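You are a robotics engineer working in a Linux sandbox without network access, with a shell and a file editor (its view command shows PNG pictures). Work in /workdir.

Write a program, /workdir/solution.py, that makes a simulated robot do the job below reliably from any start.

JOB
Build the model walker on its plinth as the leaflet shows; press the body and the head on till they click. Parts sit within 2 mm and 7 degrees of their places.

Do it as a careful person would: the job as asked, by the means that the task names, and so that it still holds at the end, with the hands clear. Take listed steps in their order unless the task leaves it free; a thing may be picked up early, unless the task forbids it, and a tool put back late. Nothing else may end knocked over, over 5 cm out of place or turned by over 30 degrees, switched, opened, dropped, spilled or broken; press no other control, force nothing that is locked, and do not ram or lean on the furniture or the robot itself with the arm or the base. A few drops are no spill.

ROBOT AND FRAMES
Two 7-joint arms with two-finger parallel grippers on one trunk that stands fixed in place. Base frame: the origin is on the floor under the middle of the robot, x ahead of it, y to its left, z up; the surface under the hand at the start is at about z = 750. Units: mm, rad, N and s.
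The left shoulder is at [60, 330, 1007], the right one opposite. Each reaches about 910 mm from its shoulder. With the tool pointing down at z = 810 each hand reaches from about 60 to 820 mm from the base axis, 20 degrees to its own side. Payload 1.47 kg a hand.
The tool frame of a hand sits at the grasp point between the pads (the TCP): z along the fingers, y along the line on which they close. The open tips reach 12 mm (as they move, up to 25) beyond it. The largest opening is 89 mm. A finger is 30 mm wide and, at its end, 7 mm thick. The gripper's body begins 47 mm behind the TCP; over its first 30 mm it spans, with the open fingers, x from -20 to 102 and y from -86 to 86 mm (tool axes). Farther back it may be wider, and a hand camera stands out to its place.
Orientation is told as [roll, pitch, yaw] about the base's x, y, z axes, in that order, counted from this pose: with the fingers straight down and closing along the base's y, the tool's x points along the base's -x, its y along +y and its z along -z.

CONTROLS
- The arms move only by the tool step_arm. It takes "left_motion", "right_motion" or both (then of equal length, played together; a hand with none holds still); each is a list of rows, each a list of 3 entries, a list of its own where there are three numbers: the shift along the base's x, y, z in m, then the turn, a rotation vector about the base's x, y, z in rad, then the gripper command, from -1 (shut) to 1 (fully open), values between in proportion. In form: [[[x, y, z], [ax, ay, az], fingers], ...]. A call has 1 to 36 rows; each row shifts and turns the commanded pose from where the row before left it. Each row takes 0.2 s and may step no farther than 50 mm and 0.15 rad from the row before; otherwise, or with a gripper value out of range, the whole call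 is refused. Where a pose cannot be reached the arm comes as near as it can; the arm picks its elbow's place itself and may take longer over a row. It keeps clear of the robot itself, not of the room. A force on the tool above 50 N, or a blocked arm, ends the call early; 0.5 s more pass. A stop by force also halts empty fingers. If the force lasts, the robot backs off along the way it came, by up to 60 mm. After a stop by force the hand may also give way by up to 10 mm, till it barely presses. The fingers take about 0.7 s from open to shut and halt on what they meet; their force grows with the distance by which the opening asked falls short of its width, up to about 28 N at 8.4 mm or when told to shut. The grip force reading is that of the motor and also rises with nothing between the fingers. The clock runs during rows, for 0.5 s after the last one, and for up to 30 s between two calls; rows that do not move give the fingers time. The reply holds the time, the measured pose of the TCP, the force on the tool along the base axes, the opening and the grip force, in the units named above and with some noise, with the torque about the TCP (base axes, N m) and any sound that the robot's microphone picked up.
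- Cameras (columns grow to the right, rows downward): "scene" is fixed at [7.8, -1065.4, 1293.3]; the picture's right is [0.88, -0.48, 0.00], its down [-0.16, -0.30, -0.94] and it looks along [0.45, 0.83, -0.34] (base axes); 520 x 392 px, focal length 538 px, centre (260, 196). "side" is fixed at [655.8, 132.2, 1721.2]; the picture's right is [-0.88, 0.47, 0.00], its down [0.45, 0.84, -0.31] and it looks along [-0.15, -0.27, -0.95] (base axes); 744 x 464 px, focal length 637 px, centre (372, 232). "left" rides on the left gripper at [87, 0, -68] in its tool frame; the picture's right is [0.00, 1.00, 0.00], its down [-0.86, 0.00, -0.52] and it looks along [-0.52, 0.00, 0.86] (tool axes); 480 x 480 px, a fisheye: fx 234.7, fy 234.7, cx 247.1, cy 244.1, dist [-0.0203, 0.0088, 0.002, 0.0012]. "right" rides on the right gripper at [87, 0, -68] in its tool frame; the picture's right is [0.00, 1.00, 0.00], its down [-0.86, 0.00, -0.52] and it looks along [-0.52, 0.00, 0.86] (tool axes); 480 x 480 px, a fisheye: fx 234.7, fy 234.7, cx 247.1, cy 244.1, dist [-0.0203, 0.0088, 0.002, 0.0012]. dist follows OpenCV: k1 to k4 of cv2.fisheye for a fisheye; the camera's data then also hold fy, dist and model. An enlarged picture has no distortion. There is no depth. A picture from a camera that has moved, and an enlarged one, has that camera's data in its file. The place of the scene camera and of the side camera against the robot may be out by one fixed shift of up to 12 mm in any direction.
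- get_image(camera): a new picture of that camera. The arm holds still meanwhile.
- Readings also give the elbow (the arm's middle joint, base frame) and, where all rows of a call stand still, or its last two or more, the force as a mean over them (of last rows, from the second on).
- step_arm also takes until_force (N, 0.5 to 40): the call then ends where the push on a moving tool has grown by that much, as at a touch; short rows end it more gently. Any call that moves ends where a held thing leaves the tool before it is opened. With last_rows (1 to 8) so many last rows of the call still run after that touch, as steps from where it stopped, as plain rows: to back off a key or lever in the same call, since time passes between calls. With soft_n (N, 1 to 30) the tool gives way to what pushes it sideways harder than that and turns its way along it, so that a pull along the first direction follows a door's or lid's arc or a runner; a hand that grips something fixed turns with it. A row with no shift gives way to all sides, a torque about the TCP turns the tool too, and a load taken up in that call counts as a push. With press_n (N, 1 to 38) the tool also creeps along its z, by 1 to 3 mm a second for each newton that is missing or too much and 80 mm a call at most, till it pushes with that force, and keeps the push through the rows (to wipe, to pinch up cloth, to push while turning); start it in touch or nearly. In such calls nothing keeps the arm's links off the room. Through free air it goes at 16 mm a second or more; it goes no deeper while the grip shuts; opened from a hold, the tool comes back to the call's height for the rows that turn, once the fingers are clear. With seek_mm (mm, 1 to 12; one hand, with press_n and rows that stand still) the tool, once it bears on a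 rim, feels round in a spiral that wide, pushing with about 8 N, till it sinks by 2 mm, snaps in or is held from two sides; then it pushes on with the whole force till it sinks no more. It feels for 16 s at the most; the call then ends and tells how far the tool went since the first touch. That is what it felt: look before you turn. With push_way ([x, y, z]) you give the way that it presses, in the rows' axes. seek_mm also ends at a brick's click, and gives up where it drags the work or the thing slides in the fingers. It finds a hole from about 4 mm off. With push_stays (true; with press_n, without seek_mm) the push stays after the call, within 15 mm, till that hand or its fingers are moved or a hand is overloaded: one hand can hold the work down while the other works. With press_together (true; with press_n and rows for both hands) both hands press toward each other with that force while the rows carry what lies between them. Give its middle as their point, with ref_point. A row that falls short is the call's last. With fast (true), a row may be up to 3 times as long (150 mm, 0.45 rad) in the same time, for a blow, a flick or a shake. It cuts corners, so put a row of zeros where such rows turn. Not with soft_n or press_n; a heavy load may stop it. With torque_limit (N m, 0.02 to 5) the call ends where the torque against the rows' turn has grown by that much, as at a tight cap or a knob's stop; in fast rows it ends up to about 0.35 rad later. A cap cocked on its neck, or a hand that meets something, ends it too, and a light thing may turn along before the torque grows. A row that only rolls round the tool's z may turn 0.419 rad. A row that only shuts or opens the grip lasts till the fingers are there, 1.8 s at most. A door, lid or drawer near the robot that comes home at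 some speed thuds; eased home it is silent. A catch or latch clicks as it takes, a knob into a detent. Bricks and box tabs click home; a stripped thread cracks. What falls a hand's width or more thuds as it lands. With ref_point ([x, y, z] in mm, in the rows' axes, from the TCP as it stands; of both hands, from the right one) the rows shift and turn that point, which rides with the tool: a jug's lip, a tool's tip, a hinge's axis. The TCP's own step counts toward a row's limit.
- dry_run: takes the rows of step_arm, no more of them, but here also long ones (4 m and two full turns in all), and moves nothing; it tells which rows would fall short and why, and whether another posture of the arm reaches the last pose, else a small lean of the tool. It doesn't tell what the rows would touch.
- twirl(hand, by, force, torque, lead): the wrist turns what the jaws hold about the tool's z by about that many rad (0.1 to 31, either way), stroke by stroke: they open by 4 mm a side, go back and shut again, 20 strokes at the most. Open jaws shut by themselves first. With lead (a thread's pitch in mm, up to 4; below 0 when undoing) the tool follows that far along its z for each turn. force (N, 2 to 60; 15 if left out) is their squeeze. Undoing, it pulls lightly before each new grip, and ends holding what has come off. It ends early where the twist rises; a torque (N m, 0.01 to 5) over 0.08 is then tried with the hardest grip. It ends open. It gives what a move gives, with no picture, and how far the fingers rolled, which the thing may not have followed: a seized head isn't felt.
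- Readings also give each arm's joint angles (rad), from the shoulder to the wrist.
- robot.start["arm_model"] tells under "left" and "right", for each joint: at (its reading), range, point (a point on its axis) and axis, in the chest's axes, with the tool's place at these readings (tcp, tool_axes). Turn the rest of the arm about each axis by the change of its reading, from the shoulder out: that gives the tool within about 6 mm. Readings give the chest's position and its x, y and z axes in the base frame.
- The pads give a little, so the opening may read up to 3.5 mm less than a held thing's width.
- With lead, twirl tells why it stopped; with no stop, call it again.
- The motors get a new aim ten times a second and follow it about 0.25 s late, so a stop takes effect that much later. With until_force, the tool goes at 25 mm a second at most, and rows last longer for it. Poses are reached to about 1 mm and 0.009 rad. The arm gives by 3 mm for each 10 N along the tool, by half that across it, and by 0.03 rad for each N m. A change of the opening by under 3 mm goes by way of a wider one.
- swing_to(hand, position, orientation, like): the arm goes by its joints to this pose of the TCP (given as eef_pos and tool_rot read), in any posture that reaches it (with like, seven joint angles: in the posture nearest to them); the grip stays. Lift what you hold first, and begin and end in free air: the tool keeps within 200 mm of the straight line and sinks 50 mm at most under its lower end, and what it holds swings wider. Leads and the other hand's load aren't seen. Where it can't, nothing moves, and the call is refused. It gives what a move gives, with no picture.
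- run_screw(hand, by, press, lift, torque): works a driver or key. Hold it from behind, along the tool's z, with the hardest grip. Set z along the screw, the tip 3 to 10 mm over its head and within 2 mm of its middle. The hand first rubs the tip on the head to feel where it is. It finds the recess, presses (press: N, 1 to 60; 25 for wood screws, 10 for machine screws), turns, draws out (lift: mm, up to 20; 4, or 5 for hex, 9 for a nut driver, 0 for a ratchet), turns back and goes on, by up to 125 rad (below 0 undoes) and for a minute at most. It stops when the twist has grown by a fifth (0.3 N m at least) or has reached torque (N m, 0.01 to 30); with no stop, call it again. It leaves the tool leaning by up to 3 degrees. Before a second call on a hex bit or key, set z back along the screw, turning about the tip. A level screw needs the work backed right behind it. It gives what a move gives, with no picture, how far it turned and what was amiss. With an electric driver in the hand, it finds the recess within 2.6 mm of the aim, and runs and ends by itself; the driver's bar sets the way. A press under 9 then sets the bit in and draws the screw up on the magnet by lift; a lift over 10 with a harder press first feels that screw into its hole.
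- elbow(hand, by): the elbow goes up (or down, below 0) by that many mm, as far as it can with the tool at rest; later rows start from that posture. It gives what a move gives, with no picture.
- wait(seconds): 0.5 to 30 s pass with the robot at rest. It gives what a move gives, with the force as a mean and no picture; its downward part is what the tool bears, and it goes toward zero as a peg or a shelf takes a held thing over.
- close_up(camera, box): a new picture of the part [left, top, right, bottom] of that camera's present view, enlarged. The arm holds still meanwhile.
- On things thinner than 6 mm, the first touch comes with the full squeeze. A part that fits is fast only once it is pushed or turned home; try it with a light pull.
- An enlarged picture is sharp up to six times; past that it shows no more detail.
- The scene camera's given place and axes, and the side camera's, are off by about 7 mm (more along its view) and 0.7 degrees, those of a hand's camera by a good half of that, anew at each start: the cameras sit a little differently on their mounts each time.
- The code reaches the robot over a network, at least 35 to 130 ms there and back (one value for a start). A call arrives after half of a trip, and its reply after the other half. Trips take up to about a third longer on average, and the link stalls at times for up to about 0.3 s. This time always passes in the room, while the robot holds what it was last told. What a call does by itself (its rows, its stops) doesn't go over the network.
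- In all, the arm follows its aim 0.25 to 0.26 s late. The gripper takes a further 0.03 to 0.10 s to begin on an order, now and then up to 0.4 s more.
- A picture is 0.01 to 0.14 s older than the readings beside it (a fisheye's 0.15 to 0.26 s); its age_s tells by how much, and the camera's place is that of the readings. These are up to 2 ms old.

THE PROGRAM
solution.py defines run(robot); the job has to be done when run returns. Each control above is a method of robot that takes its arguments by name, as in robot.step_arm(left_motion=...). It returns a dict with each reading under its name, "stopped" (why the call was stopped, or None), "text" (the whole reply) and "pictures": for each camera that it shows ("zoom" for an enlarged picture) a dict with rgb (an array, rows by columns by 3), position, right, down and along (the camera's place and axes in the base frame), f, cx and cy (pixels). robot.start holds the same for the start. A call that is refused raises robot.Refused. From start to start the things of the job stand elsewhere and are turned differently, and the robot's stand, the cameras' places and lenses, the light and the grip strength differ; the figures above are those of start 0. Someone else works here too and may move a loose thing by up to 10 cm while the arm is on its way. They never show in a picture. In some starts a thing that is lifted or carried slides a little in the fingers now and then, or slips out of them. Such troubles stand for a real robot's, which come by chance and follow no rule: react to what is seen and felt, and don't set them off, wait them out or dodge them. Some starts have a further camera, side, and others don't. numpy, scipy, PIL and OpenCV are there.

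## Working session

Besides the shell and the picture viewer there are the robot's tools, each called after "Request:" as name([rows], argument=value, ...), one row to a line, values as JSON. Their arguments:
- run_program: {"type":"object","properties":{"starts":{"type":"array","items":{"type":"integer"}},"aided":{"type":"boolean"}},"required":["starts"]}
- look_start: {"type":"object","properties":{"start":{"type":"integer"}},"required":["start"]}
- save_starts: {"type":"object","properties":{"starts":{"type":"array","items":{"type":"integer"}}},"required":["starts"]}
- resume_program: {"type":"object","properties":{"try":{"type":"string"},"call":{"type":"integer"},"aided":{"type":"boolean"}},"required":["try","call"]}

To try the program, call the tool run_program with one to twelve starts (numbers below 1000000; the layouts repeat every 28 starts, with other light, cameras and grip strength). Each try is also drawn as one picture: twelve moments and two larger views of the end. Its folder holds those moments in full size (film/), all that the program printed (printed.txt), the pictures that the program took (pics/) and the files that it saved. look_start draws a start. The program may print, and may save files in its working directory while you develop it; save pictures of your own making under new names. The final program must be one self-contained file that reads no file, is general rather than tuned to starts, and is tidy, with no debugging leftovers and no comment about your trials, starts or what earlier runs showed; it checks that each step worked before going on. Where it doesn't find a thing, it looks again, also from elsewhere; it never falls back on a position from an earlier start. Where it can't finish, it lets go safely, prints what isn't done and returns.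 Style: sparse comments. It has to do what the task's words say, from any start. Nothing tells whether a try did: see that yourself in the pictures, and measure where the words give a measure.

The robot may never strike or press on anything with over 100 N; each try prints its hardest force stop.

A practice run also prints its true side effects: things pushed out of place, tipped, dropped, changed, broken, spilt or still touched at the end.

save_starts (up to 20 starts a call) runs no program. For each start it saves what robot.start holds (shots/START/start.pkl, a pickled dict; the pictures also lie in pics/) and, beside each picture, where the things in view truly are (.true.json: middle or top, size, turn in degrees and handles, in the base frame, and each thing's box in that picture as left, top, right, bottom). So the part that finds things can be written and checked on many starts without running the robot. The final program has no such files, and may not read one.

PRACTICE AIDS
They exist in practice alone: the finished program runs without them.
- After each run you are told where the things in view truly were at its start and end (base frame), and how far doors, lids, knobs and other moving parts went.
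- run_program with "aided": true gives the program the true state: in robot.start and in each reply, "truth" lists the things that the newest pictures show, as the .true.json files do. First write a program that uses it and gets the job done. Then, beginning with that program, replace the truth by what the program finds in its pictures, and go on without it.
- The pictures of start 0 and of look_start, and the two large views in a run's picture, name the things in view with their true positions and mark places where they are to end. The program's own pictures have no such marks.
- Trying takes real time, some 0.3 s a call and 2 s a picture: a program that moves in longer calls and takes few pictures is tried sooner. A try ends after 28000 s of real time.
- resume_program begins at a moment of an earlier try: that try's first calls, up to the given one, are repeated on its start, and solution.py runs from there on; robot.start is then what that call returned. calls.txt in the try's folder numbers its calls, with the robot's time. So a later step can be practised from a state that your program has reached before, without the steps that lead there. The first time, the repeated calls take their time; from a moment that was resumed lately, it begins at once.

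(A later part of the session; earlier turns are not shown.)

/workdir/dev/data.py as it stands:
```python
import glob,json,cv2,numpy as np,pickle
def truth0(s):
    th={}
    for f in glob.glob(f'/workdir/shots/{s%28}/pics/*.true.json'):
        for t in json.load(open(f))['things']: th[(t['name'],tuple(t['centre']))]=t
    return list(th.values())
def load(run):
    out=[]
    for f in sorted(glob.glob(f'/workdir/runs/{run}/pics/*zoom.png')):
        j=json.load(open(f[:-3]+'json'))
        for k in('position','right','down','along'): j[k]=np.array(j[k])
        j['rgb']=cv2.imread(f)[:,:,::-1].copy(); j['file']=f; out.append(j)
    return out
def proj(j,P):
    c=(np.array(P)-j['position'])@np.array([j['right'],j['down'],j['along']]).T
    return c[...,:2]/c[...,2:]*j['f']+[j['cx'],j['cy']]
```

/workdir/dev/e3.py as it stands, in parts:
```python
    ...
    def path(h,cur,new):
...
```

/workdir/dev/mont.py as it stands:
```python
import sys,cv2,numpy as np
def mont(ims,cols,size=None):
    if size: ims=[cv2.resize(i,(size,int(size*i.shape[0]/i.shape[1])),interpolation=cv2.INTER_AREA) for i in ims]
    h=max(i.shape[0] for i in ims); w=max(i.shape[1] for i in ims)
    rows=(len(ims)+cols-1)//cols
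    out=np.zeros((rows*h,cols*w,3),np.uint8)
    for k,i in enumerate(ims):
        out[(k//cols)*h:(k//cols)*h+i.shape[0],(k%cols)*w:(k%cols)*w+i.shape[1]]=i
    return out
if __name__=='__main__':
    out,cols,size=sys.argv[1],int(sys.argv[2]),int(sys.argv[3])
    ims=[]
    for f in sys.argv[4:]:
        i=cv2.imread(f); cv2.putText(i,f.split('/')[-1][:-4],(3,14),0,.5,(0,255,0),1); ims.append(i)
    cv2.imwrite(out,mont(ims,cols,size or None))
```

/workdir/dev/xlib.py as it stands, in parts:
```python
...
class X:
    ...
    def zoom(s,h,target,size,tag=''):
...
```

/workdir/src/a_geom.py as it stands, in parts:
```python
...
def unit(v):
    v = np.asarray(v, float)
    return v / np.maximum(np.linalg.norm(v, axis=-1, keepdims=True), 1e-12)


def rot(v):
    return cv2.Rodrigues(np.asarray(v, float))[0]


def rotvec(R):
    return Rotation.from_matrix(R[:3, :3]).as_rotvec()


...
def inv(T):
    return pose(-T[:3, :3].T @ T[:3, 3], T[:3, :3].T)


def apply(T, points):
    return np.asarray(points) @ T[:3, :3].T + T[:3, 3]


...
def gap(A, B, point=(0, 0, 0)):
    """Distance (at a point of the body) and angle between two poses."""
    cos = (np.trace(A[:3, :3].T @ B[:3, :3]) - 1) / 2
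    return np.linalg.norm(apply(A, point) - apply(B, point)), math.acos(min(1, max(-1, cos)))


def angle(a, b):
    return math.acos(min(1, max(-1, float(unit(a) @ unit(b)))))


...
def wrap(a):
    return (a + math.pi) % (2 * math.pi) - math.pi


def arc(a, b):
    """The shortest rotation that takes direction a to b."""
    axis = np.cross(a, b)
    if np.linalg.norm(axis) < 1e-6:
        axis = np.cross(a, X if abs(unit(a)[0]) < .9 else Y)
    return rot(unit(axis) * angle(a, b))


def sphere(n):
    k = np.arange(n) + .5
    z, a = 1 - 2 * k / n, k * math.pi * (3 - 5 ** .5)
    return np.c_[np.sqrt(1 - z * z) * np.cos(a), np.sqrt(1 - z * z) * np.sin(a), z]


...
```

Request:
resume_program(try="011_start17", call=111, aided=true)

```text
start 17: the program ran to its end; ended at 244 s after 39 calls; force stops 0; side effects: none; picture: runs/012_start17/film.png
truly, at the start (base frame, mm): display plinth middle [494.0, 47.0, 775.0], turned -45.0 degrees; walker leg middle [377.0, -123.0, 783.0], turned 14.0 degrees; walker leg middle [351.0, 219.0, 783.0], turned 114.0 degrees; walker hip block middle [613.0, 42.0, 774.0], turned -79.0 degrees; engine pack middle [659.0, 225.0, 782.0], turned 170.0 degrees; claw arm middle [566.0, 346.0, 775.0], turned -36.0 degrees; drill arm middle [451.0, -239.0, 775.0], turned 64.0 degrees; walker body middle [611.0, -164.0, 785.0], turned -30.0 degrees; walker head middle [680.0, 177.0, 769.0], turned 94.0 degrees; cream project board middle [605.0, 50.0, 754.0], turned -90.0 degrees
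truly, at the end (base frame, mm): display plinth middle [495.0, 47.0, 775.0], turned -45.0 degrees; walker leg middle [481.0, 54.0, 810.0], turned -45.0 degrees; walker leg middle [502.0, 33.0, 810.0], turned -45.0 degrees; walker hip block middle [494.0, 46.0, 850.0], turned -45.0 degrees; engine pack middle [516.0, 68.0, 885.0], turned -45.0 degrees; claw arm middle [371.0, 333.0, 761.0], turned -72.0 degrees; drill arm middle [506.0, 17.0, 871.0], turned -45.0 degrees; walker body middle [496.0, 48.0, 882.0], turned -45.0 degrees; walker head middle [680.0, 177.0, 769.0], turned 94.0 degrees; cream project board middle [605.0, 50.0, 754.0], turned -90.0 degrees
nominal drill [ 28.6    -14.15   113.1595] body [  0.      0.85  123.475]
plinth [ 0.2  0.1 16. ] y-45 t0 | hip [ 0.2 -1.4 91. ] y-45 t0 | engine [  0.9  29.1 126. ] y-45 t2 | body [  0.2   1.5 123. ] y-45 t0
 pre [0.1 0.4 0.4] None [-0.9, 0.9, 0.5] 24.0 []
-14 [13.8  0.3  0.4] [ 0.6 -0.3 -0.4] None plinth [ 0.2  0.1 16. ] y-45 t0 | drill [ 43.3 -13.4 114. ] y-45 t0 | body [  0.2   1.5 123. ] y-45 t0
-11 [10.5 -0.4  0.1] [ 0.1 -0.3  0.1] None plinth [ 0.2  0.1 16. ] y-45 t0 | drill [ 39.8 -14.1 114. ] y-45 t0 | body [  0.2   1.5 123. ] y-45 t0
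-9 [ 8.7  0.2 -0.1] [ 0.5  0.2 -0.7] None plinth [ 0.2  0.1 16. ] y-45 t0 | drill [ 38.4 -14.1 114. ] y-45 t0 | body [  0.2   1.5 123. ] y-45 t0
-7 [ 6.6 -0.1 -0.6] [-0.1  0.  -1. ] None plinth [ 0.2  0.1 16. ] y-45 t0 | drill [ 36.3 -13.4 113. ] y-45 t0 | body [ -0.5   0.8 123. ] y-45 t1
-5 [ 5.7 -0.3  0.1] [ 0.5 -0.4 -0.9] None plinth [ 0.2  0.1 16. ] y-45 t0 | drill [ 35.6 -14.1 114. ] y-45 t0 | body [ -0.5   0.8 124. ] y-46 t1
-3 [3.4 0.7 0. ] [-0.4 -0.4 -0.7] None plinth [ 0.2  0.1 16. ] y-45 t0 | drill [ 33.4 -13.4 114. ] y-45 t0 | body [ -1.2   1.5 123. ] y-45 t1
-1 [0.8 0.1 0.2] [ 0.4  0.8 -1. ] None plinth [ 0.2  0.1 16. ] y-45 t0 | drill [ 30.6 -13.4 114. ] y-45 t0 | body [ -0.5   0.8 124. ] y-46 t1
1 [-0.8 -0.2  0.7] [-0.1  0.6 -0.7] None plinth [ 0.2  0.1 16. ] y-45 t0 | drill [ 29.2 -13.4 114. ] y-45 t0 | body [ -1.9   0.8 124. ] y-46 t2
3 [-1.7  0.7  0.3] [ 0.8 -1.2 -0.7] None plinth [ 0.2  0.1 16. ] y-45 t0 | drill [ 27.8 -13.4 114. ] y-45 t0 | body [ -1.2   1.5 124. ] y-46 t2
6 [-6.3  0.5  0.7] [ 0.5 -0.9  0.5] None plinth [ 0.2  0.1 16. ] y-45 t0 | drill [ 23.5 -13.4 114. ] y-45 t0 | body [ -5.4   1.5 124. ] y-45 t2
['stopped', 'text', 't', 'left_eef_pos', 'left_tool_rot', 'left_wrist_force', 'left_mean force', 'left_wrist_torque', 'left_opening', 'left_grip_force', 'left_joint angles', 'left_elbow', 'right_eef_pos', 'right_tool_rot', 'right_wrist_force', 'right_mean force', 'right_wrist_torque', 'right_opening', 'right_grip_force', 'right_joint angles', 'right_elbow', "right joints allow a turn about the tool's z of", 'chest position', 'chest axes', 'truth', 'pictures']
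plinth [ 0.2  0.1 16. ] y-45 t0 | drill [ 29.9 -12.7 113. ] y-45 t0 | body [  0.2   1.5 123. ] y-45 t1
open None plinth [ 0.2  0.1 16. ] y-45 t0 | drill [ 29.2 -13.4 112. ] y-45 t3 | body [  0.2   1.5 123. ] y-45 t0
up plinth [ 0.2  0.1 16. ] y-45 t0 | drill [ 29.2 -13.4 112. ] y-45 t3 | body [  0.2   1.5 123. ] y-45 t0
```

```bash
cd /workdir; ls runs/012_start17/pics | tail -3; python3 -c "
import cv2,glob
f=sorted(glob.glob('runs/012_start17/pics/*zoom.png'))[-1]
i=cv2.imread(f); cv2.imwrite('/tmp/m.png',cv2.resize(i,None,fx=2,fy=2,interpolation=cv2.INTER_CUBIC))"
```

```text
175_scene.png
178_zoom.json
178_zoom.png
```

View /tmp/m.png

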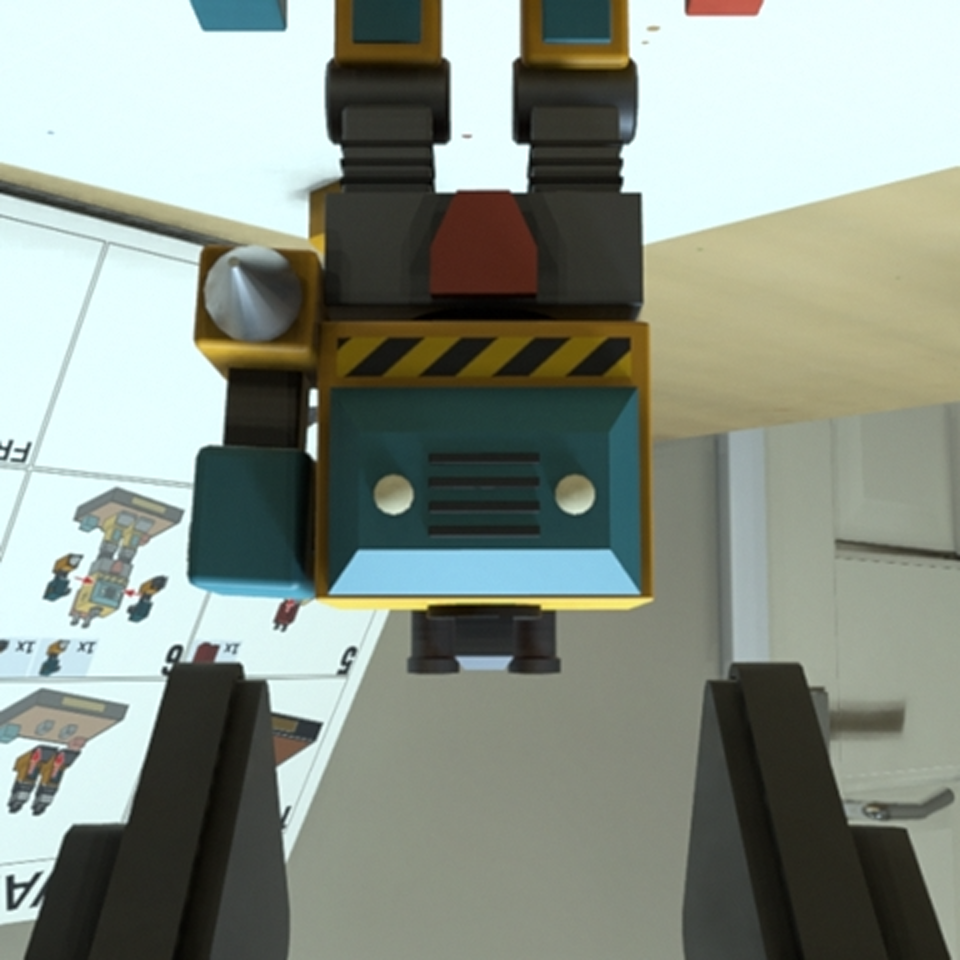

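```bash
cd /workdir
cat > src/c_arm.py <<'EOF'


# ---------------------------------------------------------------- arms

DOWN = np.diag([-1., 1., -1.])
WIDEST = 89
STRETCH = 636       # the longest usable span from shoulder to wrist


class Trouble(Exception):
    """A step did not work; it is tried afresh."""


def tip_reach(width):
    """How far the finger tips stand beyond the TCP at an opening."""
    return math.sqrt(55 ** 2 - (width / 2 - 9.5) ** 2) - 30.5


def hand_boxes(width, squeeze=None):
    """Boxes (low and high corners, tool frame) round a gripper that closes from width to squeeze."""
    inner, outer = (squeeze or width) / 2, width / 2
    front, back = max(tip_reach(2 * inner), tip_reach(width)), tip_reach(width)
    finger = [[(-15.5, inner, back - 40), (15.5, outer + 7.5, front)],
              [(-8, inner + 7, back - 45), (8, outer + 13.5, front - 9)],
              [(-16, inner, back - 62), (16, outer + 28, front - 40)],
              [(-16, 0, back - 90), (16, outer + 42, front - 62)]]
    body = [[(-24, -52, -77), (24, 52, -47)], [(-40, -55, -190), (40, 55, -77)],
            [(-53, -18, -120), (-28, 18, -83)], [(30, -12, -140), (90, 12, -85)], [(70, -17, -105), (110, 17, -60)]]
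    return np.sort(np.concatenate([finger, np.multiply(finger, (1, -1, 1)), body]), axis=1)


def box_corners(boxes):
    return np.vstack([boxes[:, pick, range(3)] for pick in itertools.product((0, 1), repeat=3)])


def box_distances(boxes, points):
    """For each box, about how near the nearest of the points is."""
    if not len(points):
        return np.full(len(boxes), 1e3)
    return np.max([np.maximum(boxes[:, :1, k] - points[:, k], points[:, k] - boxes[:, 1:, k])
                   for k in range(3)], axis=0).min(1)


class Link:
    """The line to the robot; keeps the latest readings and what was heard."""

    def __init__(self, robot):
        self.robot, self.reading, self.heard = robot, robot.start, []

    def call(self, control, **args):
        try:
            reply = getattr(self.robot, control)(**args)
        except self.robot.Refused as refusal:
            raise Trouble(f'{control} was refused: {refusal}') from None
        if 'left_eef_pos' in reply:
            self.reading = reply
        if reply.get('heard'):
            self.heard.append(str(reply['heard']))
        return reply


class Arm:
    def __init__(self, link, name):
        self.link, self.name = link, name
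        start = link.robot.start
        model = start['arm_model'][name]
        chest = pose(start['chest position'], np.array(start['chest axes']).T)
        self.axes, self.points = np.array(model['axis']) @ chest[:3, :3].T, apply(chest, model['point'])
        self.zero, self.limits = np.array(model['at']), np.array(model['range'])
        self.tool = chest @ pose(model['tcp'], np.array(model['tool_axes']).T)
        self.shoulder = self.points[0]
        self.side = np.sign(self.shoulder[1])
        self.fingers = 1.

    def read(self, what):
        return np.array(self.link.reading[f'{self.name}_{what}'])

    @property
    def pose(self):
        return pose(self.read('eef_pos'), Rotation.from_euler('xyz', self.read('tool_rot')).as_matrix() @ DOWN)

    @property
    def opening(self):
        return float(np.clip(self.read('opening'), 0, WIDEST))

    def forward(self, joints):
        """The tool's pose at these joint angles, with each joint's axis and place."""
        R, p, axes, points = np.eye(3), np.zeros(3), [], []
        for axis, point, turn in zip(self.axes, self.points, joints - self.zero):
            axes.append(R @ axis)
            points.append(R @ point + p)
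            R = R @ rot(axis * turn)
            p = points[-1] - R @ point
        return pose(p, R) @ self.tool, np.array(axes), np.array(points)

    def solve(self, T, seed=None, spare=.2):
        """Joint angles, elbow up, that bring the tool to T; None where it is out of reach."""
        flange = apply(T, (0, 0, -247)) - self.shoulder
        if not 200 < np.linalg.norm(flange) < STRETCH + 76:
            return None
        if seed is None:
            q = np.array([math.atan2(flange[1], flange[0]) * self.axes[0, 2], .2, 0, 1.5, 0, 1.3, 0])
            now, axes, _ = self.forward(q)
            q[6] = rotvec(arc(T[:3, 2], now[:3, 2]) @ T[:3, :3] @ now[:3, :3].T) @ axes[6]
        else:
            q = np.array(seed)
        free = [0, 1, 3, 4, 5, 6]
        for _ in range(25):
            now, axes, points = self.forward(q)
            miss = np.r_[(T[:3, 3] - now[:3, 3]) / 300, rotvec(T[:3, :3] @ now[:3, :3].T)]
            if np.abs(miss).max() < 1e-3:
                break
            J = np.c_[np.cross(axes, now[:3, 3] - points) / 300, axes][free]
            step = np.linalg.solve(J @ J.T + 1e-3 * np.eye(6), J @ miss)
            q[free] += step / max(1, np.abs(step).max() / .5)
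        else:
            return None
        if seed is None:
            q[6] = wrap(q[6])
        inside = (q > self.limits[:, 0] + spare).all() and (q < self.limits[:, 1] - spare).all()
        easy = np.linalg.norm(points[4] - self.shoulder) < STRETCH and q[3] < 2.7 and abs(q[4]) < 2.2
        return q if inside and easy else None

    def swing(self, T, joints):
        reply = self.link.call('swing_to', hand=self.name, position=T[:3, 3].tolist(), like=list(map(float, joints)),
                               orientation=Rotation.from_matrix(T[:3, :3] @ DOWN).as_euler('xyz').tolist())
        if reply['stopped']:
            raise Trouble(f'the swing was stopped: {reply["stopped"]}')

    def step(self, shift, turn=np.zeros(3), speed=100, rest=1, **feel):
        """Shifts and turns the tool evenly; tells whether it was stopped on the way."""
        n = int(max(1, np.ceil(np.linalg.norm(shift) / (speed / 5)), np.ceil(np.linalg.norm(turn) / .1)))
        rows = [[(np.asarray(shift) / n / 1000).tolist(), (turn / n).tolist(), self.fingers]] * n
        rows += [[[0, 0, 0], [0, 0, 0], self.fingers]] * rest
        for i in range(0, len(rows), 36):
            if self.link.call('step_arm', **{f'{self.name}_motion': rows[i:i + 36]}, **feel)['stopped']:
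                return True
        return False

    def move(self, T, **how):
        now = self.pose
        return self.step(T[:3, 3] - now[:3, 3], rotvec(T[:3, :3] @ now[:3, :3].T), **how)

    def grip(self, width):
        self.fingers = float(np.clip(2 * width / WIDEST - 1, -1, 1))
        self.step(np.zeros(3), rest=0)
EOF
cat > /tmp/t.py <<'EOF'
import pickle,time
for f in('a_geom','b_parts','c_arm'): exec(open(f'/workdir/src/{f}.py').read())
class R: start=pickle.load(open('/workdir/shots/3/start.pkl','rb')); Refused=ValueError
L=Link(R); A={h:Arm(L,h) for h in('left','right')}
print(A['left'].forward(np.array([0.089, -0.771, -0.442, 2.375, -0.305, 1.494, -2.351]))[0].round(2))
print(A['right'].forward(np.array([1.662, 0.984, -1.393, 1.623, 0.984, 1.396, 2.506]))[0].round(2))
rng=np.random.default_rng(0); t=time.time(); n=0
for i in range(300):
    T=pose([rng.uniform(350,750),rng.uniform(-450,100),rng.uniform(790,950)],rot(np.r_[rng.normal(0,.4,2),0])@rot(Z*rng.uniform(-3.14,3.14))@DOWN)
    q=A['right'].solve(T); n+=q is not None
print(n,(time.time()-t)/300)
for z in (790,900,1000,1110):
  for tl in (0,.4,.8):
    for r in range(950,300,-5):
        if A['left'].solve(pose([60+r,330,z],rot(-Y*tl)@rot(Z*3)@DOWN)) is not None: print(z,tl,r,end=' | ');break
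  print()
for y in(200,-200): print(A['left' if y>0 else 'right'].solve(pose([560,y,1110],DOWN)))
print(hand_boxes(40,24))
EOF
python3 /tmp/t.py
```

```text
[[-5.40000e-01 -8.40000e-01 -0.00000e+00  3.00290e+02]
 [-8.40000e-01  5.40000e-01  0.00000e+00  4.79900e+02]
 [ 0.00000e+00  0.00000e+00 -1.00000e+00  1.04947e+03]
 [ 0.00000e+00  0.00000e+00  0.00000e+00  1.00000e+00]]
[[-7.1000e-01 -7.1000e-01 -0.0000e+00  4.9485e+02]
 [-7.1000e-01  7.1000e-01  0.0000e+00  4.8190e+01]
 [ 0.0000e+00  0.0000e+00 -1.0000e+00  8.9639e+02]
 [ 0.0000e+00  0.0000e+00  0.0000e+00  1.0000e+00]]
224 0.0014192064603169758
790 0 710 | 790 0.4 800 | 790 0.8 855 | 
900 0 695 | 900 0.4 795 | 900 0.8 865 | 
1000 0 660 | 1000 0.4 770 | 1000 0.8 855 | 
1110 0 605 | 1110 0.4 725 | 1110 0.8 825 | 
None
None
[[[ -15.5          12.          -16.51157531]
  [  15.5          27.5          24.44315244]]

 [[  -8.           19.          -21.51157531]
  [   8.           33.5          15.44315244]]

 [[ -16.           12.          -38.51157531]
  [  16.           48.          -15.55684756]]

 [[ -16.            0.          -66.51157531]
  [  16.           62.          -37.55684756]]

 [[ -15.5         -27.5         -16.51157531]
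  [  15.5         -12.           24.44315244]]

 [[  -8.          -33.5         -21.51157531]
  [   8.          -19.           15.44315244]]

 [[ -16.          -48.          -38.51157531]
  [  16.          -12.          -15.55684756]]

 [[ -16.          -62.          -66.51157531]
  [  16.           -0.          -37.55684756]]

 [[ -24.          -52.          -77.        ]
  [  24.           52.          -47.        ]]

 [[ -40.          -55.         -190.        ]
  [  40.           55.          -77.        ]]

 [[ -53.          -18.         -120.        ]
  [ -28.           18.          -83.        ]]

 [[  30.          -12.         -140.        ]
  [  90.           12.          -85.        ]]

 [[  70.          -17.         -105.        ]
  [ 110.           17.          -60.        ]]]
```

```bash
cd /workdir/dev; python3 -c "
from data import *
for s in range(28):
    th=truth0(s); b=[t for t in th if 'board' in t['name']]; l=[t for t in th if 'leaflet' in t['name']]
    print(s,[(t['centre'],t['yaw']) for t in b],[(t['centre'],t['size'],t['yaw'],t['tilt'],t['foot_top_z']) for t in l])
" | head -12; python3 mont.py /tmp/m.png 3 420 ../shots/{0,1,2,4,5,11}/pics/000_scene.png
```

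```text
0 [([600.0, -79.0, 754.0], -90.0)] []
1 [([648.0, -43.0, 754.0], -95.0)] []
2 [([585.0, -18.0, 754.0], -88.0)] []
3 [([655.0, -150.0, 754.0], -90.0)] []
4 [([694.0, -73.0, 754.0], -91.0)] []
5 [([664.0, 39.0, 754.0], -90.0)] []
6 [([588.0, -119.0, 754.0], -92.0)] []
7 [] []
8 [([607.0, -20.0, 754.0], -90.0)] []
9 [] []
10 [] []
11 [([605.0, 0.0, 754.0], -90.0)] []
```

View /tmp/m.png

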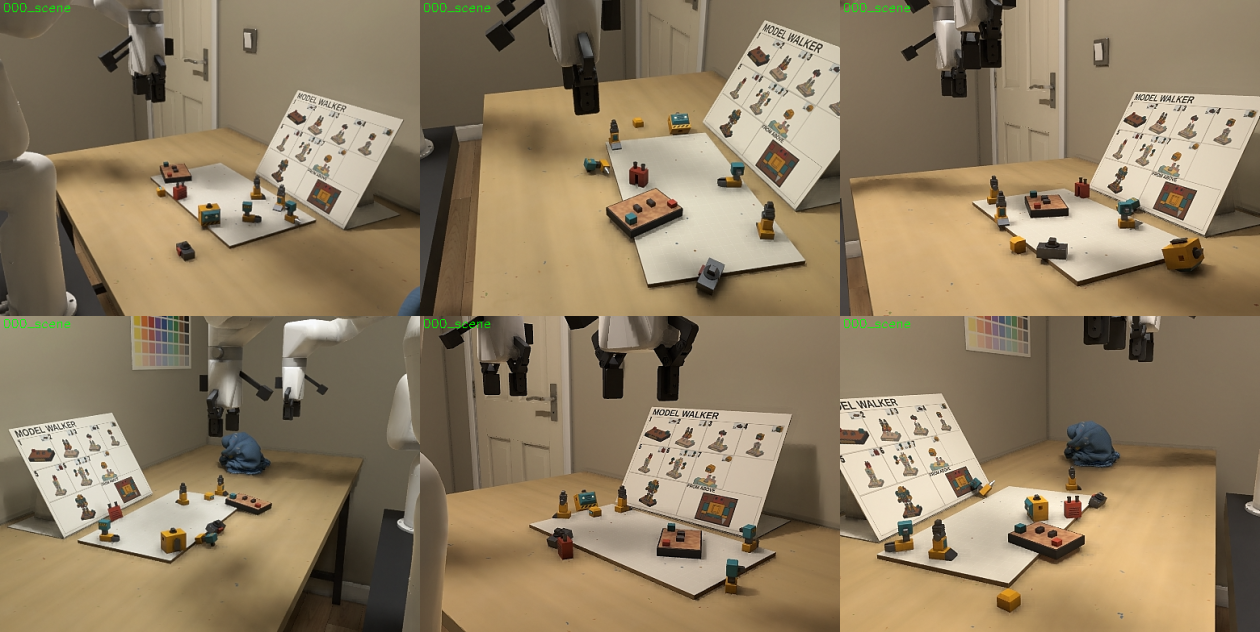

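```bash
cd /workdir; cat > dev/collect.py <<'EOF'
import sys,json; sys.path.insert(0,'/workdir/dev')
NAME={'display plinth':'plinth','walker leg':'leg','walker hip block':'hip','walker body':'body','engine pack':'engine','claw arm':'claw','drill arm':'drill','walker head':'head'}
def camera_pose(p):
    U,_,V=np.linalg.svd(np.array([p['right'],p['down'],p['along']],float).T); return pose(p['position'],U@V)
def run(robot):
    L=Link(robot); A={h:Arm(L,h) for h in('left','right')}; meta=[]; TH={}
    def note(r):
        t=r.get('truth') or []
        for x in (t if isinstance(t,list) else t['things']): TH[(x['name'],tuple(x['centre']))]=x
    note(robot.start)
    mount={h:inv(A[h].pose)@camera_pose(robot.start['pictures'][h]) for h in A}
    def look(h,point,size,tag):
        lens=robot.start['pictures'][h]; c=apply(inv(A[h].pose@mount[h]),point+sphere(60)*size/2)
        th=np.arctan2(np.hypot(c[:,0],c[:,1]),c[:,2]); k=lens['dist']; r=th*(1+k[0]*th**2+k[1]*th**4+k[2]*th**6+k[3]*th**8)
        uv=unit(c[:,:2])*r[:,None]*lens['f']+[lens['cx'],lens['cy']]; m=(uv.min(0)+uv.max(0))/2; half=min(239,max(40,np.ptp(uv,axis=0).max()/2))
        m=np.clip(m,half,480-half); box_=[int(round(v)) for v in np.r_[m-half,m+half]]
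        note(L.call('close_up',camera=h,box=box_)); meta.append(dict(hand=h,tag=tag,point=list(map(float,point)),size=size,tool=A[h].pose.tolist(),opening=A[h].opening,box=box_))
    def go(h,T):
        q=A[h].solve(T); A[h].swing(T,q)
    OV={h:pose([520,150*A[h].side,1110],DOWN) for h in A}
    for h in sorted(A,key=lambda h:abs(A[h].pose[1,3])): go(h,OV[h])
    for h in A:
        s=A[h].side; note(L.call('get_image',camera=h))
        for x,y in ((430,80),(430,350),(730,80),(730,350)): look(h,np.array([x,y*s,760.]),370,'tile')
        look(h,np.array([850,0,860.]),600,'leaflet')
    parts=[t for t in TH.values() if t['name'] in NAME]
    for h in A:
        for t in parts: look(h,np.array(t['centre']),190 if 'plinth' in t['name'] else 120,'part')
    P=np.array([t['centre'] for t in parts if 'plinth' in t['name']][0]); rng=np.random.default_rng(0)
    bx=[t['centre'][0] for t in TH.values() if 'board' in t['name']]; wall=(bx[0] if bx else 600)+130
    go('right',pose([300,-480,1050],rot(Z*-1.)@DOWN))
    for h in A:
        a=A[h]; opts=[]
        for i in range(400):
            R=rot(np.r_[rng.normal(0,.3,2),0])@rot(Z*rng.uniform(-3.14,3.14))@DOWN
            d=R@mount[h][:3,:3]@unit([rng.uniform(-.5,.5),rng.uniform(-.6,0),1]); D=rng.uniform(230,400)
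            T=pose(P-d*D-R@mount[h][:3,3],R); C=apply(T,box_corners(hand_boxes(89)))
            if d[2]<-.55 and C[:,2].min()>905 and (C[:,0]-.55*(C[:,2]-750)).max()<wall-20 and a.solve(T) is not None: opts.append((T,d,D))
        done=[(a.pose,unit(P-(a.pose@mount[h])[:3,3]))]; ch=[]
        for k in range(4):
            T,d,D=max(opts,key=lambda o:min(gap(o[0],T)[1]+angle(o[1],d) for T,d in done)-o[2]/300); done.append((T,d)); ch.append(T)
        for T in sorted(ch,key=lambda T:a.solve(T)[6]):
            go(h,T); look(h,P,190,'calib')
        go(h,pose([300,480*a.side,1050],rot(Z*a.side)@DOWN))
    json.dump(dict(meta=meta,truth=list(TH.values())),open('meta.json','w'))
    print(len(parts),'parts')
EOF
cat src/a_geom.py src/b_parts.py src/c_arm.py dev/collect.py > solution.py
```

```text
(no output)
```

Request:
run_program(starts=[29,30,31], aided=true)

```text
start 29: the program ran to its end; ended at 42 s after 51 calls; force stops 0; side effects: none; picture: runs/013_start29/film.png
truly, at the start (base frame, mm): display plinth middle [543.0, -106.0, 775.0], turned -162.0 degrees; walker leg middle [557.0, 180.0, 792.0], turned -1.0 degrees; walker leg middle [731.0, -211.0, 792.0], turned 160.0 degrees; walker hip block middle [590.0, -288.0, 772.0], turned -135.0 degrees; engine pack middle [564.0, 2.0, 782.0], turned -44.0 degrees; claw arm middle [739.0, -63.0, 784.0], turned -106.0 degrees; drill arm middle [492.0, 80.0, 761.0], turned 5.0 degrees; walker body middle [738.0, 224.0, 780.0], turned -7.0 degrees; walker head middle [648.0, 292.0, 760.0], turned -178.0 degrees; cream project board middle [648.0, -43.0, 754.0], turned -95.0 degrees
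truly, at the end (base frame, mm): display plinth middle [543.0, -106.0, 775.0], turned -162.0 degrees; walker leg middle [557.0, 180.0, 792.0], turned -1.0 degrees; walker leg middle [731.0, -211.0, 792.0], turned 160.0 degrees; walker hip block middle [590.0, -288.0, 772.0], turned -135.0 degrees; engine pack middle [564.0, 2.0, 782.0], turned -44.0 degrees; claw arm middle [739.0, -63.0, 784.0], turned -106.0 degrees; drill arm middle [492.0, 80.0, 761.0], turned 5.0 degrees; walker body middle [738.0, 224.0, 780.0], turned -7.0 degrees; walker head middle [648.0, 292.0, 760.0], turned -178.0 degrees
9 parts

start 30: the program ran to its end; ended at 43 s after 51 calls; force stops 0; side effects: none; picture: runs/013_start30/film.png
truly, at the start (base frame, mm): display plinth middle [577.0, 76.0, 775.0], turned 73.0 degrees; walker leg middle [455.0, 32.0, 792.0], turned -9.0 degrees; walker leg middle [496.0, 178.0, 792.0], turned 82.0 degrees; walker hip block middle [474.0, -162.0, 774.0], turned 144.0 degrees; engine pack middle [706.0, 133.0, 782.0], turned -83.0 degrees; claw arm middle [747.0, -18.0, 761.0], turned -1.0 degrees; drill arm middle [674.0, -113.0, 784.0], turned 68.0 degrees; walker body middle [650.0, -286.0, 775.0], turned 21.0 degrees; walker head middle [436.0, -101.0, 762.0], turned -13.0 degrees; cream project board middle [585.0, -18.0, 754.0], turned -88.0 degrees
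truly, at the end (base frame, mm): display plinth middle [577.0, 76.0, 775.0], turned 73.0 degrees; walker leg middle [455.0, 32.0, 792.0], turned -9.0 degrees; walker leg middle [496.0, 178.0, 792.0], turned 82.0 degrees; walker hip block middle [474.0, -162.0, 774.0], turned 144.0 degrees; engine pack middle [706.0, 133.0, 782.0], turned -83.0 degrees; claw arm middle [747.0, -18.0, 761.0], turned -1.0 degrees; drill arm middle [674.0, -113.0, 784.0], turned 68.0 degrees; walker body middle [650.0, -286.0, 775.0], turned 21.0 degrees; walker head middle [436.0, -101.0, 762.0], turned -13.0 degrees
9 parts

start 31: the program ran to its end; ended at 42 s after 51 calls; force stops 0; side effects: none; picture: runs/013_start31/film.png
truly, at the start (base frame, mm): display plinth middle [589.0, -158.0, 775.0], turned -174.0 degrees; walker leg middle [659.0, -17.0, 792.0], turned -11.0 degrees; walker leg middle [501.0, -255.0, 783.0], turned -137.0 degrees; walker hip block middle [696.0, -407.0, 771.0], turned -147.0 degrees; engine pack middle [505.0, -47.0, 773.0], turned 41.0 degrees; claw arm middle [480.0, 43.0, 774.0], turned 97.0 degrees; drill arm middle [810.0, 15.0, 768.0], turned -180.0 degrees; walker body middle [596.0, -438.0, 776.0], turned 163.0 degrees; walker head middle [630.0, 148.0, 760.0], turned -147.0 degrees; cream project board middle [655.0, -150.0, 754.0], turned -90.0 degrees
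truly, at the end (base frame, mm): display plinth middle [589.0, -158.0, 775.0], turned -174.0 degrees; walker leg middle [659.0, -17.0, 792.0], turned -11.0 degrees; walker leg middle [501.0, -255.0, 783.0], turned -137.0 degrees; walker hip block middle [696.0, -407.0, 771.0], turned -147.0 degrees; engine pack middle [505.0, -47.0, 773.0], turned 41.0 degrees; claw arm middle [480.0, 43.0, 774.0], turned 97.0 degrees; drill arm middle [810.0, 15.0, 768.0], turned -180.0 degrees; walker body middle [596.0, -438.0, 776.0], turned 163.0 degrees; walker head middle [630.0, 148.0, 760.0], turned -147.0 degrees
9 parts
```

```bash
cd /workdir; ls runs; ls -la --time-style=full-iso runs/013*/ runs/014*/ runs/015*/ | grep -E "calls|solution|meta"
```

```text
002_start1
004_start0
005_start0
006_start17
007_start17
008_start12
009_start12
010_start17
011_start17
012_start17
013_start29
013_start30
013_start31
-rw-r--r--  1 agent agent     929 1970-01-01 00:00:00.000000000 +0000 calls.txt
-rw-r--r--  1 agent agent   15361 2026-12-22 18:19:43.044882987 +0000 meta.json
-rw-r--r--  1 agent agent   19487 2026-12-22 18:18:36.588966243 +0000 solution.py
-rw-r--r--  1 agent agent     929 1970-01-01 00:00:00.000000000 +0000 calls.txt
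-rw-r--r--  1 agent agent   15322 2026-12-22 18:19:42.552665960 +0000 meta.json
-rw-r--r--  1 agent agent   19487 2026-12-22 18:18:36.357046084 +0000 solution.py
-rw-r--r--  1 agent agent    927 1970-01-01 00:00:00.000000000 +0000 calls.txt
-rw-r--r--  1 agent agent  15329 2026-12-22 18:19:40.828666038 +0000 meta.json
-rw-r--r--  1 agent agent  19487 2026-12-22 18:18:36.865063942 +0000 solution.pyls: cannot access 'runs/014*/': No such file or directory
ls: cannot access 'runs/015*/': No such file or directory
```

```bash
cd /workdir; python3 dev/mont.py /tmp/m.png 6 220 $(ls runs/013_start29/pics/*.png | grep -v "000_" | head -42)
```

```text
(no output)
```

View /tmp/m.png

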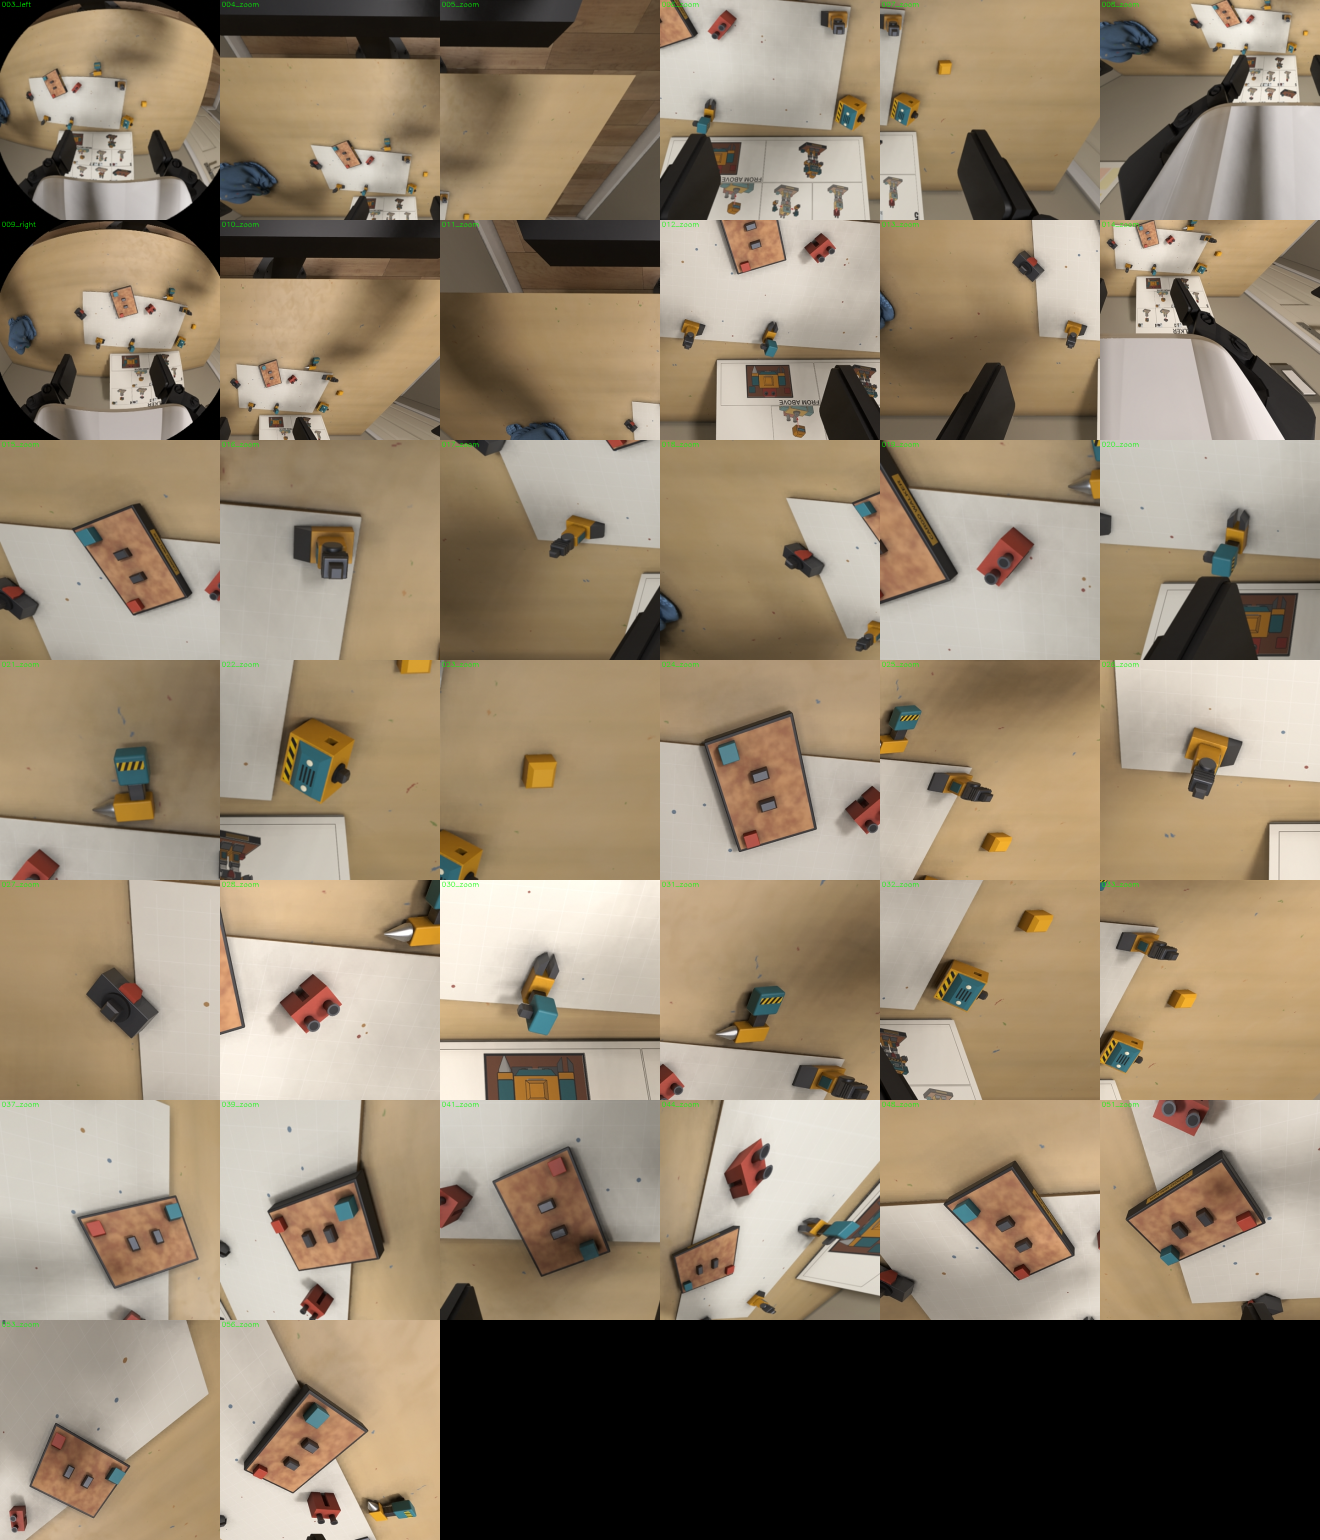

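```bash
cd /workdir; cat > /tmp/t.py <<'EOF'
import json,glob,cv2,numpy as np
d='runs/013_start29'; M=json.load(open(d+'/meta.json'))['meta']; F=sorted(glob.glob(d+'/pics/*zoom.json'))
L={h:json.load(open(glob.glob(d+f'/pics/00[1-9]_{h}.json')[0])) for h in('left','right')}
I={h:cv2.imread(glob.glob(d+f'/pics/00[1-9]_{h}.png')[0]) for h in L}
print(L['left'])
for m,f in list(zip(M,F))[:28]:
    j=json.load(open(f)); l=L[m['hand']]; K=np.array([[l['f'],0,l['cx']],[0,l['fy'],l['cy']],[0,0,1]]); D=np.array(l['dist'])
    b=m['box']; t=np.linspace(0,1,9); P=np.array([[b[0]+(b[2]-b[0])*u,b[1]+(b[3]-b[1])*v] for u in t for v in t])
    n=cv2.fisheye.undistortPoints(P[None],K,D)[0]; uv=n*j['f']+[j['cx'],j['cy']]
    im=cv2.imread(f[:-4]+'png'); h,w=im.shape[:2]
    U,V=np.meshgrid(np.arange(0,w,8.),np.arange(0,h,8.)); q=cv2.fisheye.distortPoints(np.c_[(U.ravel()-j['cx'])/j['f'],(V.ravel()-j['cy'])/j['f']][None],K,D)[0].reshape(U.shape+(2,)).astype(np.float32)
    a=cv2.remap(I[m['hand']],q[...,0],q[...,1],cv2.INTER_LINEAR).reshape(-1,3)+1.; z=cv2.blur(im,(5,5))[::8,::8].reshape(-1,3)+1.
    print(m['hand'][0],b,im.shape[:2],round(j['f']),uv.min(0).round(),uv.max(0).round(),'gain',np.median(z/a,0).round(2),'mean',z.mean(0).round())
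EOF
python3 /tmp/t.py
```

```text
{'position': [433.8, 151.5, 1177.7], 'right': [-0.0018, 1.0, -0.0007], 'down': [0.8551, 0.0019, 0.5184], 'along': [0.5184, 0.0004, -0.8551], 'f': 234.7, 'cx': 247.1, 'cy': 244.1, 'fy': 234.7, 'dist': [-0.0203, 0.0088, 0.002, 0.0012], 'model': 'fisheye', 'age_s': 0.189}
l [99, 9, 313, 223] (480, 480) 184 [153.  11.] [480. 377.] gain [1.02 1.02 1.02] mean [ 89. 112. 127.]
l [257, 25, 454, 222] (480, 480) 228 [ -0. -55.] [504. 468.] gain [0.92 0.93 0.93] mean [ 77. 100. 119.]
l [129, 175, 299, 345] (480, 480) 567 [ 2. -0.] [478. 480.] gain [0.98 0.98 0.99] mean [138. 153. 163.]
l [254, 181, 413, 340] (480, 480) 530 [-0.  6.] [480. 473.] gain [0.94 0.94 0.94] mean [106. 136. 155.]
l [43, 192, 317, 466] (480, 480) 184 [-15.  28.] [480. 530.] gain [1.12 1.12 1.11] mean [120. 134. 144.]
r [178, 5, 396, 223] (480, 480) 181 [-0. -7.] [338. 372.] gain [0.98 0.98 0.98] mean [ 92. 117. 136.]
r [40, 23, 238, 221] (480, 480) 228 [-33. -69.] [480. 466.] gain [0.99 0.99 0.98] mean [ 74.  98. 117.]
r [194, 175, 365, 346] (480, 480) 563 [2. 0.] [478. 480.] gain [0.99 0.99 0.99] mean [139. 155. 168.]
r [81, 178, 242, 339] (480, 480) 526 [-0.  5.] [480. 474.] gain [1.03 1.03 1.03] mean [ 97. 124. 144.]
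r [177, 190, 450, 463] (480, 480) 184 [-0. 25.] [480. 511.] gain [1.07 1.07 1.07] mean [133. 149. 163.]
l [71, 139, 164, 232] (480, 480) 714 [ 0. 37.] [480. 443.] gain [0.89 0.9  0.9 ] mean [124. 147. 163.]
l [224, 149, 304, 229] (480, 480) 1277 [5. 0.] [475. 480.] gain [0.96 0.96 0.96] mean [123. 146. 161.]
l [57, 226, 137, 306] (480, 480) 809 [-0. 53.] [481. 426.] gain [0.92 0.92 0.92] mean [102. 124. 139.]
l [22, 171, 102, 251] (480, 480) 586 [-0. 81.] [480. 399.] gain [0.99 0.99 0.99] mean [106. 135. 154.]
l [126, 153, 206, 233] (480, 480) 1115 [-0. 12.] [480. 468.] gain [0.93 0.93 0.94] mean [143. 160. 175.]
l [111, 229, 191, 309] (480, 480) 1098 [ 0. 21.] [480. 458.] gain [0.94 0.94 0.94] mean [127. 142. 150.]
l [167, 110, 247, 190] (480, 480) 1077 [21.  0.] [459. 480.] gain [0.89 0.9  0.9 ] mean [108. 133. 149.]
l [241, 229, 321, 309] (480, 480) 1322 [-0.  1.] [479. 479.] gain [0.93 0.93 0.94] mean [115. 144. 160.]
l [275, 188, 355, 268] (480, 480) 1233 [-0.  9.] [480. 471.] gain [0.87 0.88 0.88] mean [102. 139. 163.]
r [219, 124, 325, 231] (480, 480) 896 [8. 0.] [471. 480.] gain [0.9 0.9 0.9] mean [130. 151. 172.]
r [368, 157, 448, 237] (480, 480) 695 [-0. 62.] [479. 418.] gain [1.05 1.05 1.05] mean [110. 144. 169.]
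r [179, 230, 259, 310] (480, 480) 1330 [-0.  0.] [479. 479.] gain [1.1  1.09 1.09] mean [151. 178. 197.]
r [135, 163, 215, 243] (480, 480) 1176 [-0. 10.] [480. 469.] gain [0.96 0.96 0.96] mean [129. 155. 174.]
r [291, 153, 371, 233] (480, 480) 1100 [-0. 13.] [479. 466.] gain [1.1 1.1 1.1] mean [169. 191. 209.]
r [249, 230, 329, 310] (480, 480) 1306 [-1.  1.] [480. 478.] gain [1.16 1.17 1.16] mean [172. 190. 202.]
r [328, 117, 408, 197] (480, 480) 818 [-0. 19.] [480. 460.] gain [0.96 0.96 0.96] mean [105. 134. 156.]
r [358, 225, 438, 305] (480, 480) 806 [-1. 54.] [480. 426.] gain [0.97 0.97 0.97] mean [117. 148. 168.]
r [384, 190, 464, 270] (480, 480) 664 [-1. 71.] [480. 409.] gain [1.07 1.06 1.06] mean [116. 156. 184.]
```

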